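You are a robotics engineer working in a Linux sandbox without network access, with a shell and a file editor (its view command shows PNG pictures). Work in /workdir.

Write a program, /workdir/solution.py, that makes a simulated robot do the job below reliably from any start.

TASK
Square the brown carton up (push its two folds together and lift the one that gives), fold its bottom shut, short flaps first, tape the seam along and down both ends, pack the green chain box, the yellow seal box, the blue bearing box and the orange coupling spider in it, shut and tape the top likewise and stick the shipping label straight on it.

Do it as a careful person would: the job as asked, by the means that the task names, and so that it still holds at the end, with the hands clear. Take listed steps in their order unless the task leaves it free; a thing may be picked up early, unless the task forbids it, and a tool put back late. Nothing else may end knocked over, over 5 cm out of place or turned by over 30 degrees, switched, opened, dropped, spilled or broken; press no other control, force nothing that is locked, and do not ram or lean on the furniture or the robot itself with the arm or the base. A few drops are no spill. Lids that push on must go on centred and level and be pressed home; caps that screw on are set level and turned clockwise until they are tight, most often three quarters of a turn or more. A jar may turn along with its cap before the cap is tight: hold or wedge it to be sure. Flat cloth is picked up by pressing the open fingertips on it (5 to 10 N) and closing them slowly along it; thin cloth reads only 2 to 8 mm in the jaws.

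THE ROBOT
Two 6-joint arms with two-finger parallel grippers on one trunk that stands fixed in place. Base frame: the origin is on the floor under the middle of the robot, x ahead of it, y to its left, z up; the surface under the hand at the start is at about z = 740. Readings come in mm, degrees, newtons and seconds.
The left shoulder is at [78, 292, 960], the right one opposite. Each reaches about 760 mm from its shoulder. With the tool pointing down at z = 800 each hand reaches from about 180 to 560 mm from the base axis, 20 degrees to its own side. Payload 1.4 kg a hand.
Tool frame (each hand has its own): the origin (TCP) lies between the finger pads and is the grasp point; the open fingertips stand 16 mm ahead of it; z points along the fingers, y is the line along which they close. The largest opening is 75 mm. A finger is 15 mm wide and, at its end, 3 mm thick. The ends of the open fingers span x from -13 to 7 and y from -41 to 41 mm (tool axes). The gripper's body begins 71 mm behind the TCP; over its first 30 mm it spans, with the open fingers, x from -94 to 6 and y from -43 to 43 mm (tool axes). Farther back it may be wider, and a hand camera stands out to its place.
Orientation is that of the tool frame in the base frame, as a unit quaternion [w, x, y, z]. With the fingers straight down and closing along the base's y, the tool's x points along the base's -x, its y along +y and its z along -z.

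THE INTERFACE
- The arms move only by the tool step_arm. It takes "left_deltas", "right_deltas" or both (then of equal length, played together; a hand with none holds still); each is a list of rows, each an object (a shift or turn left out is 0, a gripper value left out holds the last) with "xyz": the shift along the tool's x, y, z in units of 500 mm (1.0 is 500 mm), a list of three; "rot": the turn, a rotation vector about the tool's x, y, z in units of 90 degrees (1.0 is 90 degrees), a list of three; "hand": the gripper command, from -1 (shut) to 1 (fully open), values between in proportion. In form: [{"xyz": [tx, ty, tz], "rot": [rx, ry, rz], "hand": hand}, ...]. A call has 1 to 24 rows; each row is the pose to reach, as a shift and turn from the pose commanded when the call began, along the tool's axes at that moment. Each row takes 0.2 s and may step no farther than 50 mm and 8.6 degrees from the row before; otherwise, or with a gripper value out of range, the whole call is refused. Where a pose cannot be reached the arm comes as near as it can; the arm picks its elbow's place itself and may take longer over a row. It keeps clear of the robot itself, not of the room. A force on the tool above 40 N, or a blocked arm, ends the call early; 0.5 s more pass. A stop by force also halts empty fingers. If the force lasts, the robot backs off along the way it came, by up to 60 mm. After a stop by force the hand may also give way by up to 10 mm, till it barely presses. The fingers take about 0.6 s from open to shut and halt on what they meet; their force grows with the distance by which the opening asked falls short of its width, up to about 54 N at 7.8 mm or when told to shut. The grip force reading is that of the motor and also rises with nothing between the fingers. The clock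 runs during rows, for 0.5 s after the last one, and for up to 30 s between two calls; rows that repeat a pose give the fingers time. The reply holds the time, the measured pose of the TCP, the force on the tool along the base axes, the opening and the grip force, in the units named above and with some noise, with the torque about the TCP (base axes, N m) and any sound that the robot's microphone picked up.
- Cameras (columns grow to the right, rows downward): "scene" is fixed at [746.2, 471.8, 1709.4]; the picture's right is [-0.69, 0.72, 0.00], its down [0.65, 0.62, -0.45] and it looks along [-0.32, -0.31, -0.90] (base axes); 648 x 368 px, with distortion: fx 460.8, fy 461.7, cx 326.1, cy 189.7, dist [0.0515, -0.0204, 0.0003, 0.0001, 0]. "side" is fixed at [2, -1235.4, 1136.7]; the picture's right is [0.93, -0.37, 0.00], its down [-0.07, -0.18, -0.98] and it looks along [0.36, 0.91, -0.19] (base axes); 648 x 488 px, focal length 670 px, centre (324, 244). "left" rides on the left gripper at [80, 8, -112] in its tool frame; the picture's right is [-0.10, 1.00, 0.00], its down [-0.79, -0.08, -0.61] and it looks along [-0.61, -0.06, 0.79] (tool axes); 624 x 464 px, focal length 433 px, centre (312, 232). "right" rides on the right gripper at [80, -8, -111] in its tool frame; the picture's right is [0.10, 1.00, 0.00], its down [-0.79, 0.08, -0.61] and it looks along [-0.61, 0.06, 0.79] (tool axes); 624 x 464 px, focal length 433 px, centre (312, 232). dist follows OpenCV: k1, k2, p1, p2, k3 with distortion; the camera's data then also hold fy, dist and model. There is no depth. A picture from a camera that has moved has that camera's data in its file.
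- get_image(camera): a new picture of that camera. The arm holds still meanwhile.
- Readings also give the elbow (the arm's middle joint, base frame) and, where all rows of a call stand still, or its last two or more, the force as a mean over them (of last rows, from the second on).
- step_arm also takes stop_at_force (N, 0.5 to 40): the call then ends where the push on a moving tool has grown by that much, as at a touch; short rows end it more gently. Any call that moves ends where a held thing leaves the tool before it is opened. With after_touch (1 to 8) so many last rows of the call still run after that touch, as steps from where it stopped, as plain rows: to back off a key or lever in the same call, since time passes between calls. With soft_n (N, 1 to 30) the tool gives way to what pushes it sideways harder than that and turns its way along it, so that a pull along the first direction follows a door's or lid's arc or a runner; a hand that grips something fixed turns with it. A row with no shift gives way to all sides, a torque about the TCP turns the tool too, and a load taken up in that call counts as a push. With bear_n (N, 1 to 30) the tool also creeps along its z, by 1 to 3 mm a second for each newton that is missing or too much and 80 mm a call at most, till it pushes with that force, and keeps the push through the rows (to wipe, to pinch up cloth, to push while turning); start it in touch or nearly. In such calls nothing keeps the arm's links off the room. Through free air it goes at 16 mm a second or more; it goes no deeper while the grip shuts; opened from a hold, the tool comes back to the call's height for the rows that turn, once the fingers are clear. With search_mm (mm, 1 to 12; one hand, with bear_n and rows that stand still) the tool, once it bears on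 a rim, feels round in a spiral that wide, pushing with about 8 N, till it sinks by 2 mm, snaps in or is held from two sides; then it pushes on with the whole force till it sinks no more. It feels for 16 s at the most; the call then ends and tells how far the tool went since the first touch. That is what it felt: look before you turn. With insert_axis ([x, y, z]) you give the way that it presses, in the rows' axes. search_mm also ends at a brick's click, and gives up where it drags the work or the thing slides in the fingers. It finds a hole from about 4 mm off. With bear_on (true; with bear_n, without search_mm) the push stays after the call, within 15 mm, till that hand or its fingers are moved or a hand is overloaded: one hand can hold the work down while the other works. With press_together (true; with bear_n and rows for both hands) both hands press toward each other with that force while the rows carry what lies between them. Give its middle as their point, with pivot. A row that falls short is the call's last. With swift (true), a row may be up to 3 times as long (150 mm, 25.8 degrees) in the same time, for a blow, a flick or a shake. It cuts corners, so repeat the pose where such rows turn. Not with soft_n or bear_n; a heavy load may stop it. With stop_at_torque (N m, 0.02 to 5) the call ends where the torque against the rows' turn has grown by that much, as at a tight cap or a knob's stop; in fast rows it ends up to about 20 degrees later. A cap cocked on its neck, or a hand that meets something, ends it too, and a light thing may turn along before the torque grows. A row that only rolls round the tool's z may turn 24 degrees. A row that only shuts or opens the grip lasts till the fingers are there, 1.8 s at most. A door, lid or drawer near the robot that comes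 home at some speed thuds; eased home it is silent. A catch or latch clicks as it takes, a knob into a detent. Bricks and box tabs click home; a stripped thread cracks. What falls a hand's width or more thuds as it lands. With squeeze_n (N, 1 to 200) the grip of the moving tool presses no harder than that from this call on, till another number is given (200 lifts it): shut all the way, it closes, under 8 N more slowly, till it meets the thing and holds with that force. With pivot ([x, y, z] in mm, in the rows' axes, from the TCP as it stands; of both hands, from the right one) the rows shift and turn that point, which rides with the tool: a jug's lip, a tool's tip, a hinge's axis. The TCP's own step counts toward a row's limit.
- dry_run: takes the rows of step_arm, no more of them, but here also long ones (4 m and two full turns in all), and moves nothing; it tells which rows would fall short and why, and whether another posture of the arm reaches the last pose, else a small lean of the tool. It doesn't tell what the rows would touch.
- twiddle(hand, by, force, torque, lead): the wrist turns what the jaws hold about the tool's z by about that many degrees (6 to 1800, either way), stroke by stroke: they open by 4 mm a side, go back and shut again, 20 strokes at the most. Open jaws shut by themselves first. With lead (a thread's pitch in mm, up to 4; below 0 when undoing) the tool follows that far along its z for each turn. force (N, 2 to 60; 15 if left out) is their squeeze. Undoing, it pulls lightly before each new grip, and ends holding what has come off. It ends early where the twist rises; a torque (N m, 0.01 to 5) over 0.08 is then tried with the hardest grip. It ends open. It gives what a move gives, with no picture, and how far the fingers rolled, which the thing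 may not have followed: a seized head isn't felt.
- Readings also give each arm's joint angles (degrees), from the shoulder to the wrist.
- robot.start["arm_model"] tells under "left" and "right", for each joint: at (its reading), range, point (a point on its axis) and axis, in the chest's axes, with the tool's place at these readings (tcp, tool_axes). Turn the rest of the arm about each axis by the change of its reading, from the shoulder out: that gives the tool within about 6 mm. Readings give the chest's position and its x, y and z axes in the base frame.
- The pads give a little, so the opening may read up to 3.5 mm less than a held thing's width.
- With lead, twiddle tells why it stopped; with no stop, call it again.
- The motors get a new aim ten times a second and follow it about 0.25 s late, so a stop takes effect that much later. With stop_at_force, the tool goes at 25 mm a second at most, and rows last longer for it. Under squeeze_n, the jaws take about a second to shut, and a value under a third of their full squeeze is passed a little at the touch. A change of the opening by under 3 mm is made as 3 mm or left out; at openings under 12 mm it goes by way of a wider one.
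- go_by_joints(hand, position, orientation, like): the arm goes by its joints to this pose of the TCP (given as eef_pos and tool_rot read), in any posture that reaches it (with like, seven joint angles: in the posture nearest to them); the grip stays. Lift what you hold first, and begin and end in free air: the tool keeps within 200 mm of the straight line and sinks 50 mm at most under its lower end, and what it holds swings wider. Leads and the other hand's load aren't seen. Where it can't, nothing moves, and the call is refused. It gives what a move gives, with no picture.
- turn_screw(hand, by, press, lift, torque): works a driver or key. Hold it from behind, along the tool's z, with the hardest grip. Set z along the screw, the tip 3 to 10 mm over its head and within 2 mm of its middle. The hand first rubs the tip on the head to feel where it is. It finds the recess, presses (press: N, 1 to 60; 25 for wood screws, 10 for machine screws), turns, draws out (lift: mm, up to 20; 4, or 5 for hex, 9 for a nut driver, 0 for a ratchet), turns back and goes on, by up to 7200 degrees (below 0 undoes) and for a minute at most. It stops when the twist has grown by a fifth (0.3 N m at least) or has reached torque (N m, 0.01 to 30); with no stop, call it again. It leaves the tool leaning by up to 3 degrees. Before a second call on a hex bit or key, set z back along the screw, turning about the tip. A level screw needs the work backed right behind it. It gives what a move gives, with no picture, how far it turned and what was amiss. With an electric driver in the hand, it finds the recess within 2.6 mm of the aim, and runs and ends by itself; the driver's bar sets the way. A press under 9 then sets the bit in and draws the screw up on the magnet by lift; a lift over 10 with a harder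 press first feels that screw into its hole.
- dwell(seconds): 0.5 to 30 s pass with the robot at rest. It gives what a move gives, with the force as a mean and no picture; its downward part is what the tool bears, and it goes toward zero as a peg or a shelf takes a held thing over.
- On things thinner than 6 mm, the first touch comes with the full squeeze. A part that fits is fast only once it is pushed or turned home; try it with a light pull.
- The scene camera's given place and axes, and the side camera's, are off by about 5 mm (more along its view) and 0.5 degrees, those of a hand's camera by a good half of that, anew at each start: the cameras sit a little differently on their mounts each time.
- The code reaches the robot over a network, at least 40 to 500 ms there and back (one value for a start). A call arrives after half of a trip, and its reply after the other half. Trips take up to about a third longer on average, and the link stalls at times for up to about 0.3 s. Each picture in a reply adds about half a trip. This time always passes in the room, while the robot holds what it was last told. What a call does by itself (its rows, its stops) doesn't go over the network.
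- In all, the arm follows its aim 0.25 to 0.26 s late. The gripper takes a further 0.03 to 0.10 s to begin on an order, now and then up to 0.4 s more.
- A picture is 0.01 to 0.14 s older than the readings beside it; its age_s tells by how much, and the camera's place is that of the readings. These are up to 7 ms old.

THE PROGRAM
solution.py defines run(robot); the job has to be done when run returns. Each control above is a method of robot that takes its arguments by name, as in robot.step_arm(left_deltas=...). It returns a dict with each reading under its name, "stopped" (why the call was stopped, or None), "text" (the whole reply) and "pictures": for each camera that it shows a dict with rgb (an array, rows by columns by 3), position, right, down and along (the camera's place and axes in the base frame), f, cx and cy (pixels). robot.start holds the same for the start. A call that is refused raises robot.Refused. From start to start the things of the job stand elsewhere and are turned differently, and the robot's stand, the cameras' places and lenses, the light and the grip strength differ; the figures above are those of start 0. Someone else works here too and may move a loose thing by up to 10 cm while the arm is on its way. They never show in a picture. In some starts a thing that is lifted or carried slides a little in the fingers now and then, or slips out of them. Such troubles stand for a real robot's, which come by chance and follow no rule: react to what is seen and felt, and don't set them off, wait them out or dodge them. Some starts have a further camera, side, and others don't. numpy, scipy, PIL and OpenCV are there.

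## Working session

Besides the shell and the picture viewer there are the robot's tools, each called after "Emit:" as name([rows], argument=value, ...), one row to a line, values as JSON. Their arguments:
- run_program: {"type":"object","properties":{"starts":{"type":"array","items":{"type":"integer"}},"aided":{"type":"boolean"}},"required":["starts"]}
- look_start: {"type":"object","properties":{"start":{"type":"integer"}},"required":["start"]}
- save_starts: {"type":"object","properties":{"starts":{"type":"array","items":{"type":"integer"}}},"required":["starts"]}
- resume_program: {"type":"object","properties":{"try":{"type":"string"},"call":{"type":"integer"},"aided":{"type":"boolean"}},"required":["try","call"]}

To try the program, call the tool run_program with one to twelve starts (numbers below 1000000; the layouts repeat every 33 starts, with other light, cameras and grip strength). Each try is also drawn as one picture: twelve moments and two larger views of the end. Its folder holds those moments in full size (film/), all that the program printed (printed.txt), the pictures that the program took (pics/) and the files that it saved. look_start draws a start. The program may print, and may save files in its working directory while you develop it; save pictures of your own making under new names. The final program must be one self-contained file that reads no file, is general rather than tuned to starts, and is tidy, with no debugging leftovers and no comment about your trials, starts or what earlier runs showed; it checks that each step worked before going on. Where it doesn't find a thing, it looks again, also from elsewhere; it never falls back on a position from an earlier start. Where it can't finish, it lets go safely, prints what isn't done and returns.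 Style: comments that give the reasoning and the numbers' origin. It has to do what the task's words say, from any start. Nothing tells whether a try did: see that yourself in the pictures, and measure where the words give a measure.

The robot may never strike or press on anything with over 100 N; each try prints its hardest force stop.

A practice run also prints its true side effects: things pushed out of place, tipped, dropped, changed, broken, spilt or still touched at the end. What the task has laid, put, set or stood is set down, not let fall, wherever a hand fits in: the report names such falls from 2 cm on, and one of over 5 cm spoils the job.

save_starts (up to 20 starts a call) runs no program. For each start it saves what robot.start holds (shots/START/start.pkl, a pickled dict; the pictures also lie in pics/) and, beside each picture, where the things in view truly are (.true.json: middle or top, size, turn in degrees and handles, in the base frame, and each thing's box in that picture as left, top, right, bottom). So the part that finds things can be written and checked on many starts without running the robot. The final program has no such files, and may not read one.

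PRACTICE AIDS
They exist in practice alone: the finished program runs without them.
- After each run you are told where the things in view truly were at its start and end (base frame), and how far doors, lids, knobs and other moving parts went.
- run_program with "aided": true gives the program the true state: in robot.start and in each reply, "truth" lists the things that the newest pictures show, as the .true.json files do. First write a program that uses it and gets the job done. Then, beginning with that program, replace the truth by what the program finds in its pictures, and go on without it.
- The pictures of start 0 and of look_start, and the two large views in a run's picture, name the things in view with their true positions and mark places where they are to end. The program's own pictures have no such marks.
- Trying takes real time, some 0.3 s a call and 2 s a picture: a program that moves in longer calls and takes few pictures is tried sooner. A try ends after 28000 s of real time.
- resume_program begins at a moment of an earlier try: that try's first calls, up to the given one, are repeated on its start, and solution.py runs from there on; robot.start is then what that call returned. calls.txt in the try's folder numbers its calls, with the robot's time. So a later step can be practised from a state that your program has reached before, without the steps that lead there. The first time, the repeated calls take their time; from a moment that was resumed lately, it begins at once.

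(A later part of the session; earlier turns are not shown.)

View /tmp/m.png

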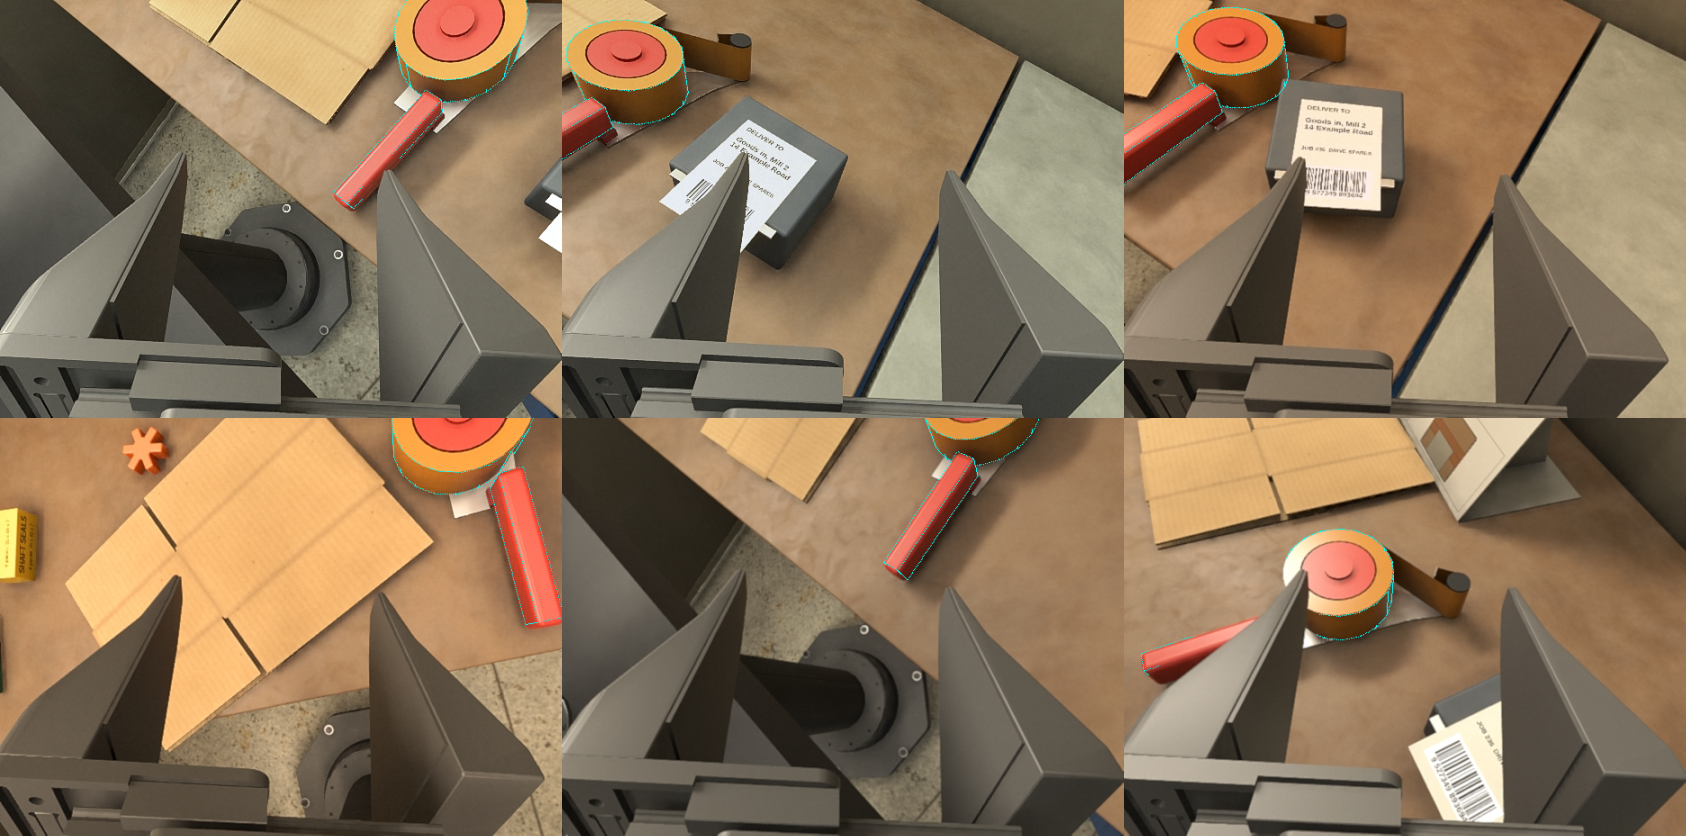

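```bash
cd /workdir && wc -l src/* dev/*.py
```

```text
    82 src/a_base.py
   123 src/b_arm.py
   172 src/c_rig.py
   291 src/d_eyes.py
    77 src/e_things.py
    79 src/f_survey.py
    26 src/z_dev.py
    21 dev/aik.py
    18 dev/c1.py
    30 dev/c2.py
    18 dev/c3.py
    32 dev/c4.py
     5 dev/c5.py
    13 dev/c6.py
    22 dev/c7.py
    32 dev/c8.py
    24 dev/cam.py
    28 dev/e1.py
    24 dev/e10.py
    21 dev/e11.py
    12 dev/e12.py
    14 dev/e13.py
    26 dev/e2.py
    36 dev/e3.py
    34 dev/e4.py
    28 dev/e5.py
    27 dev/e6.py
    28 dev/e7.py
    15 dev/e8.py
    45 dev/e9.py
    25 dev/fake.py
    13 dev/fitk.py
     4 dev/k.py
    27 dev/k1.py
    13 dev/k2.py
    18 dev/k3.py
    12 dev/k4.py
    13 dev/k5.py
    13 dev/k6.py
    87 dev/lib0.py
    75 dev/lib1.py
    89 dev/lib2.py
    17 dev/mont.py
    18 dev/s1.py
    14 dev/s2.py
    12 dev/t_fk.py
    39 dev/v.py
  1892 total
```

```bash
cd /workdir && cat src/a_base.py src/b_arm.py src/c_rig.py
```

```text
"""Erect a flat carton, tape its bottom, pack it, tape its top and label it.

Lengths are in mm, angles in degrees, forces in N, all in the robot's base frame.
"""
import math

import cv2
import numpy as np
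from scipy.optimize import least_squares
from scipy.spatial.transform import Rotation

X, Y, Z = np.eye(3)
TABLE = 740.0


class Trouble(Exception):
    """A step did not work and could not be made to."""


# ------------------------------------------------------------------ geometry

def vec(*numbers):
    return np.array(numbers, float)


def unit(v):
    v = np.asarray(v, float)
    return v / np.linalg.norm(v, axis=-1, keepdims=True)


def norm(v):
    return np.linalg.norm(v, axis=-1)


def sin(degrees):
    return np.sin(np.radians(degrees))


def cos(degrees):
    return np.cos(np.radians(degrees))


def wrap(degrees, period=360):
    return (degrees + period / 2) % period - period / 2


def heading(degrees):
    return vec(cos(degrees), sin(degrees), 0)


def bearing(v):
    return math.degrees(math.atan2(v[1], v[0]))


def turn(rotvec):
    """Matrix of a rotation vector given in degrees."""
    return Rotation.from_rotvec(np.radians(rotvec)).as_matrix()


def rotvec(R):
    return np.degrees(Rotation.from_matrix(R).as_rotvec())


def frame(z, x=None, y=None):
    """Axes (as columns) with this z and with x or y as near to the given one as can be."""
    z = unit(z)
    if x is None:
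        x = np.cross(y, z)
    x = unit(x - z * (x @ z))
    return np.column_stack([x, np.cross(z, x), z])


class Box:
    """An obstacle: middle, half sizes and turn about the vertical."""

    def __init__(self, middle, half, yaw=0.0):
        self.middle, self.half, self.R = vec(*middle), vec(*half), turn(Z * yaw)

    def distance(self, points):
        d = np.abs((points - self.middle) @ self.R) - self.half
        return norm(np.maximum(d, 0)) + np.minimum(d.max(-1), 0)


# ---------------------------------------------------------------------- arms

# Link lengths and joint ranges as robot.start["arm_model"] gives them (its third joint is fixed).
UPPER_ARM, FOREARM, FOREARM_BEND = 264.0, math.hypot(245, 60), math.degrees(math.atan2(60, 245))
RANGE = vec([-148, 173], [-88, 118], [2, 175], [-88, 88], [2, 178], [-118, 118])
JOINTS = [0, 1, 3, 4, 5, 6]
# N m per radian that each joint gives way, from the lag of the readings under known loads.
STIFFNESS = vec(270, 220, 220, 12.3, 12.3, 11)
FINGERTIP = vec(1, 0, 16)


def hand_balls(opening):
    """Balls (x, y, z, radius; tool frame) that cover the fingers, the gripper's body and its camera."""
    w = opening / 2
    fingers = [(x, side * (w + y), z, r) for side in (-1, 1)
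               for x, y, z, r in ((0, 2, 8, 8), (-8, 5, -14, 16), (-22, 8, -42, 26), (-62, 8, -54, 24))]
    return vec(*fingers, (-22, 0, -88, 40), (-66, 0, -88, 40), (-44, 0, -135, 33),
               (20, 0, -124, 13), (48, 0, -120, 13), (82, 0, -114, 24))


class Arm:
    """One arm's kinematics and state. Postures and poses are the true ones, not the readings: the arm's joints
    are off by `offset`, its base is shifted and tilted by `seat`, and its camera by `mount`."""

    def __init__(self, name):
        self.name = name
        self.side = 1 if name == 'left' else -1
        self.base = vec(60, 300 * self.side, 960)
        self.offset, self.seat, self.mount = np.zeros((3, 6))
        self.load = np.zeros((0, 4))
        self.reading = self.aim = self.force = None
        self.opening = 75.0
        self.bench_tone = vec(4.8, 0.55, 0.58)

    @property
    def q(self):
        return self.reading + self.offset

    @property
    def pose(self):
        return self.fk(self.q)

    @property
    def tip(self):
        p, R = self.pose
        return p + R @ FINGERTIP

    def fk(self, q):
        p, R = self.chain(q)
        tilt = turn(self.seat[3:])
        return self.base + self.seat[:3] + (p - self.base) @ tilt.T, tilt @ R

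    def chain(self, q, links=False):
        """TCP and tool axes as the robot reckons them; with links, also balls that cover the arm."""
        q = np.moveaxis(np.asarray(q, float), -1, 0)[..., None]
        azimuth, yaw, roll = -self.side * q[0], -self.side * (90 - q[4]), -self.side * q[5]
        out, across = cos(azimuth) * X + sin(azimuth) * Y, cos(azimuth) * Y - sin(azimuth) * X

        def lean(angle):
            return sin(angle) * out + cos(angle) * Z

        shoulder = self.base + 20 * out
        elbow = shoulder + UPPER_ARM * lean(q[1])
        pitch_joint = elbow + FOREARM * lean(q[1] + q[2] - FOREARM_BEND)
        ahead, under = lean(q[1] + q[2] + q[3]), lean(q[1] + q[2] + q[3] + 90)
        wrist = pitch_joint + 74 * ahead
        z = cos(yaw) * ahead + sin(yaw) * across
        x = cos(roll) * under + sin(roll) * np.cross(z, under)
        p, R = wrist + 166.3 * z + 44 * x, np.stack([x, np.cross(z, x), z], -1)
        if not links:
            return p, R
        knee = elbow + 60 * lean(q[1] + q[2] - 90)
        balls = [shoulder + (elbow - shoulder) * t for t in (0, .25, .5, .75, 1)]
        balls += [knee + (pitch_joint - knee) * t for t in (0, .25, .5, .75, 1)] + [wrist, wrist - 45 * under]
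        return p, R, np.stack(balls, -2)

    def ik(self, p, R):
        """Posture for a pose, and how many degrees it has to spare (below 0: out of reach)."""
        tilt = turn(self.seat[3:])
        x, y, z = np.moveaxis(tilt.T @ R, -1, 0)
        w = (p - self.base - self.seat[:3]) @ tilt - 166.3 * z - 44 * x
        azimuth = np.arctan2(w[..., 1], w[..., 0])
        c, s = np.cos(azimuth), np.sin(azimuth)
        yaw = np.arcsin(np.clip(z[..., 1] * c - z[..., 0] * s, -1, 1))
        dip = np.arctan2(-z[..., 2], z[..., 0] * c + z[..., 1] * s)
        under = -np.stack([c * np.sin(dip), s * np.sin(dip), np.cos(dip)], -1)
        roll = np.arctan2(-(under * y).sum(-1), (under * x).sum(-1))
        a, b = norm(w[..., :2]) - 20 - 74 * np.cos(dip), w[..., 2] + 74 * np.sin(dip)
        span = np.hypot(a, b)
        bend = np.arccos(np.clip((span ** 2 - UPPER_ARM ** 2 - FOREARM ** 2) / (2 * UPPER_ARM * FOREARM), -1, 1))
        lift = np.arctan2(a, b) - np.arctan2(FOREARM * np.sin(bend), UPPER_ARM + FOREARM * np.cos(bend))
        elbow = bend + math.radians(FOREARM_BEND)
        q = np.degrees(np.stack([-self.side * azimuth, lift, elbow, dip - lift - elbow + np.pi / 2,
                                 np.pi / 2 + self.side * yaw, -self.side * roll], -1))
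        spare = np.minimum(q - RANGE[:, 0], RANGE[:, 1] - q).min(-1)
        return q, np.minimum(spare, UPPER_ARM + FOREARM - span)

    def give(self, q, point, force):
        """How far the joints give way when the hand pushes with this force at this point."""
        p, R = self.fk(q + np.vstack([np.zeros(6), np.eye(6) * 0.01]))
        moved = p + R @ (R[0].T @ (point - p[0]))
        lever = (moved[1:] - moved[0]) / math.radians(0.01) / 1000
        return np.degrees(lever @ force / STIFFNESS)

    def balls(self, q, opening=None):
        """Centres and radii of balls that cover the arm, the hand and what it holds."""
        p, R = self.fk(q)
        links = self.chain(q, links=True)[2]
        hand = np.vstack([hand_balls(self.opening if opening is None else opening), self.load])
        centres = p[..., None, :] + hand[:, :3] @ np.swapaxes(R, -1, -2)
        return np.concatenate([links, centres], -2), np.r_[[42] * 5, [38] * 5, 35, 35, hand[:, 3]]

    def camera(self, q, mount=None):
        """Place and axes (right, down, along) of the hand's camera."""
        mount = self.mount if mount is None else mount
        p, R = self.fk(q)
        axes = frame(vec(-.607, -.061 * self.side, .792), x=vec(-.1 * self.side, .995, 0))
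        # The mount's turn is taken about the fingertips, so that it leaves their place in the picture alone.
        twist = turn(mount[3:])
        place = FINGERTIP + twist @ (vec(80, 8 * self.side, -111.5) + mount[:3] - FINGERTIP)
        return p + R @ place, R @ twist @ axes


# -------------------------------------------------------------------- motion

class Aim:
    """Where a hand is to be, its opening, and the forces that it is to exert there as (point, force)."""

    def __init__(self, p, R, opening=None, pushes=()):
        self.p, self.R, self.opening, self.pushes = p, R, opening, list(pushes)


def at_tip(tip, R, opening=None, force=None):
    return Aim(tip - R @ FINGERTIP, R, opening, [] if force is None else [(tip, force)])


class Rig:
    """Both arms: their readings, straight moves, and planned moves that keep clear of things."""

    # The plate and the mast of the robot's own stand, and the wall to the left of the bench.
    STAND = [Box((0, 0, 800), (135, 400, 100)), Box((-60, 0, 1200), (55, 55, 400)), Box((400, 830, 1000), (900, 100, 900))]

    def __init__(self, robot):
        self.robot = robot
        self.left, self.right = self.arms = Arm('left'), Arm('right')
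        self.things = {}
        self.heard = []
        self.random = np.random.default_rng(0)
        self.read(robot.start)
        self.resync(self.arms)

    def other(self, arm):
        return self.right if arm is self.left else self.left

    def read(self, reply):
        self.reply = reply
        for arm in self.arms:
            arm.reading = vec(*reply[arm.name + '_joint angles'])[JOINTS]
            w, x, y, z = reply[arm.name + '_tool_rot']
            arm.read_pose = vec(*reply[arm.name + '_eef_pos']), Rotation.from_quat([x, y, z, w]).as_matrix()
            arm.force = vec(*reply[arm.name + '_force'])
            arm.opening = reply[arm.name + '_grip_width']
        if reply.get('heard'):
            self.heard.append(str(reply['heard']))
        return reply

    def resync(self, arms):
        for arm in arms:
            arm.aim = arm.read_pose

    def command(self, arm, aim):
        """The pose to ask for, so that the soft arm truly gets to the aim and pushes as told."""
        q, spare = arm.ik(aim.p, aim.R)
        if spare < -12:
            raise Trouble(f'the {arm.name} hand cannot reach {np.round(aim.p)}')
        give = sum((arm.give(q, point, force) for point, force in aim.pushes), np.zeros(6))
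        return arm.chain(np.clip(q + give - arm.offset, RANGE[:, 0] + 1, RANGE[:, 1] - 1)) + (aim.opening,)

    def move(self, aims, step=25.0, hold=0, **options):
        """Straight moves through each hand's aims, in step with each other. True if nothing stopped them."""
        aims = {arm: way if isinstance(way, list) else [way] for arm, way in aims.items()}
        return self.play({arm: [self.command(arm, aim) for aim in way] for arm, way in aims.items()},
                         step, hold, **options)

    def play(self, poses, step=25.0, hold=0, **options):
        """Cut commanded poses into rows of `step` mm at most (8 degrees per 40 mm) and send them."""
        rows, last = {arm: [] for arm in poses}, {arm: arm.aim for arm in poses}
        for stage in zip(*poses.values()):
            legs = {arm: (*last[arm], p - last[arm][0], rotvec(last[arm][1].T @ R), opening)
                    for arm, (p, R, opening) in zip(poses, stage)}
            count = max(1, *(math.ceil(max(norm(leg[2]) / step, norm(leg[3]) / min(8, step / 2)))
                             for leg in legs.values()))
            for arm, (p, R, shift, spin, opening) in legs.items():
                rows[arm] += [(p + shift * k / count, R @ turn(spin * k / count), opening)
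                              for k in range(1, count + 1)]
                last[arm] = rows[arm][-1][:2]
        for way in rows.values():
            way += way[-1:] * hold
        for first in range(0, len(next(iter(rows.values()))), 24):
            deltas = {}
            for arm, way in rows.items():
                p0, R0 = arm.aim
                deltas[arm.name + '_deltas'] = [
                    {'xyz': ((p - p0) @ R0 / 500).tolist(), 'rot': (rotvec(R0.T @ R) / 90).tolist(),
                     **({} if opening is None else {'hand': float(np.clip(opening / 37.5 - 1, -1, 1))})}
                    for p, R, opening in way[first:first + 24]]
                arm.aim = way[first:first + 24][-1][:2]
            reply = self.read(self.robot.step_arm(**deltas, **options))
            short = [arm for arm in rows if any(key.startswith(arm.name + ' hand out of reach') for key in reply)]
            if reply['stopped'] or short:
                # After a stop the robot takes both hands' measured poses as the commanded ones.
                self.resync(self.arms if reply['stopped'] else short)
                return False
        return True

    def grip(self, arm, opening, **options):
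        return self.play({arm: [(*arm.aim, opening)]}, hold=3, **options)

    def shift(self, shifts, step=25.0, **options):
        """Move hands by so much from where they are commanded."""
        return self.play({arm: [(arm.aim[0] + d, arm.aim[1], None)] for arm, d in shifts.items()}, step, **options)

    def relax(self, *arms):
        """Take the push out of hands that press on something, leaving them where they are."""
        self.play({arm: [(*arm.read_pose, None)] for arm in arms}, step=15)

    def wait(self, seconds):
        self.read(self.robot.dwell(seconds=seconds))

    def clearance(self, arm, q, opening=None, ignore=(), partner=None):
        """Least gap between the arm in postures q and the table, the things, the stand and the other arm."""
        centres, radii = arm.balls(q, opening)
        gap = (centres[..., 2] - TABLE - radii).min(-1)
        for box in self.STAND + [box for name, box in self.things.items() if name not in ignore]:
            gap = np.minimum(gap, (box.distance(centres[..., 2:, :]) - radii[2:]).min(-1))
        other = self.other(arm)
        theirs, their_radii = other.balls(other.q if partner is None else partner)
        squared = ((centres ** 2).sum(-1)[..., None] + (theirs ** 2).sum(-1)[..., None, :]
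                   - 2 * centres @ np.swapaxes(theirs, -1, -2))
        gap = np.minimum(gap, (np.sqrt(np.maximum(squared, 0)) - radii[:, None] - their_radii).min((-1, -2)))
        own = norm(centres[..., 12:, None, :] - centres[..., None, :4, :]) - radii[12:, None] - radii[:4]
        return np.minimum(gap, own.min((-1, -2)))

    def route(self, arm, goal, opening, margin=25.0):
        """Corners of a way through joint space; the margin shrinks toward ends that have less."""
        start = arm.q
        ends = self.clearance(arm, np.array([start, goal]), opening)
        t = np.linspace(0, 1, 14)[:, None]

        def free(corners):
            q = corners[:, :-1, None] + t * np.diff(corners, axis=1)[:, :, None]
            q = q.reshape(len(corners), -1, 6)
            p = arm.fk(q)[0]
            need = np.minimum(margin, np.minimum(ends[0] - 3 + 0.15 * norm(p - p[:, :1]),
                                                 ends[1] - 3 + 0.15 * norm(p - p[:, -1:])))
            return (self.clearance(arm, q, opening) >= need).all(1)

        if free(np.array([[start, (start + goal) / 2, goal]]))[0]:
            return [goal]
        for spread, count in ((10, 1), (20, 1), (15, 2), (30, 1), (25, 2), (40, 2), (25, 3), (40, 3)):
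            share = np.linspace(0, 1, count + 2)[:, None]
            corners = np.repeat((start + share * (goal - start))[None], 150, 0)
            noise = self.random.normal(0, spread, (150, 1, 6)) + self.random.normal(0, spread / 2, (150, count, 6))
            corners[:, 1:-1] = np.clip(corners[:, 1:-1] + noise, RANGE[:, 0] + 8, RANGE[:, 1] - 8)
            corners[:, 1:-1, 2] = np.minimum(corners[:, 1:-1, 2], 165)
            corners[:, 1:-1, 2] = np.maximum(corners[:, 1:-1, 2], 30)
            good = corners[free(corners)]
            if len(good):
                return list(good[np.abs(np.diff(good, axis=1)).max(-1).sum(-1).argmin()][1:])
        return None

    def go(self, arm, goal, opening=None, step=42.0):
        """Bring a hand through free air to an aim or a posture."""
        if isinstance(goal, Aim):
            opening, final = goal.opening, self.command(arm, goal)
            goal = arm.ik(goal.p, goal.R)[0]
        else:
            final = arm.chain(goal - arm.offset) + (opening,)
        for _ in range(3):
            corners = self.route(arm, goal, max(arm.opening, opening or 0))
            if corners is None:
                raise Trouble(f'no free way for the {arm.name} arm')
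            poses, q = [], arm.q
            for corner in corners:
                p, R = arm.fk(np.linspace(q, corner, 20))
                length = max(norm(np.diff(p, axis=0)).sum() / step,
                             norm(rotvec(np.swapaxes(R[:-1], 1, 2) @ R[1:])).sum() / 7)
                for posture in np.linspace(q, corner, math.ceil(length * 1.1) + 1)[1:]:
                    poses.append(arm.chain(posture - arm.offset) + (opening,))
                q = corner
            if self.play({arm: poses[:-1] + [final]}, step=48, hold=1):
                return
        raise Trouble(f'the {arm.name} arm was stopped on its way')
```

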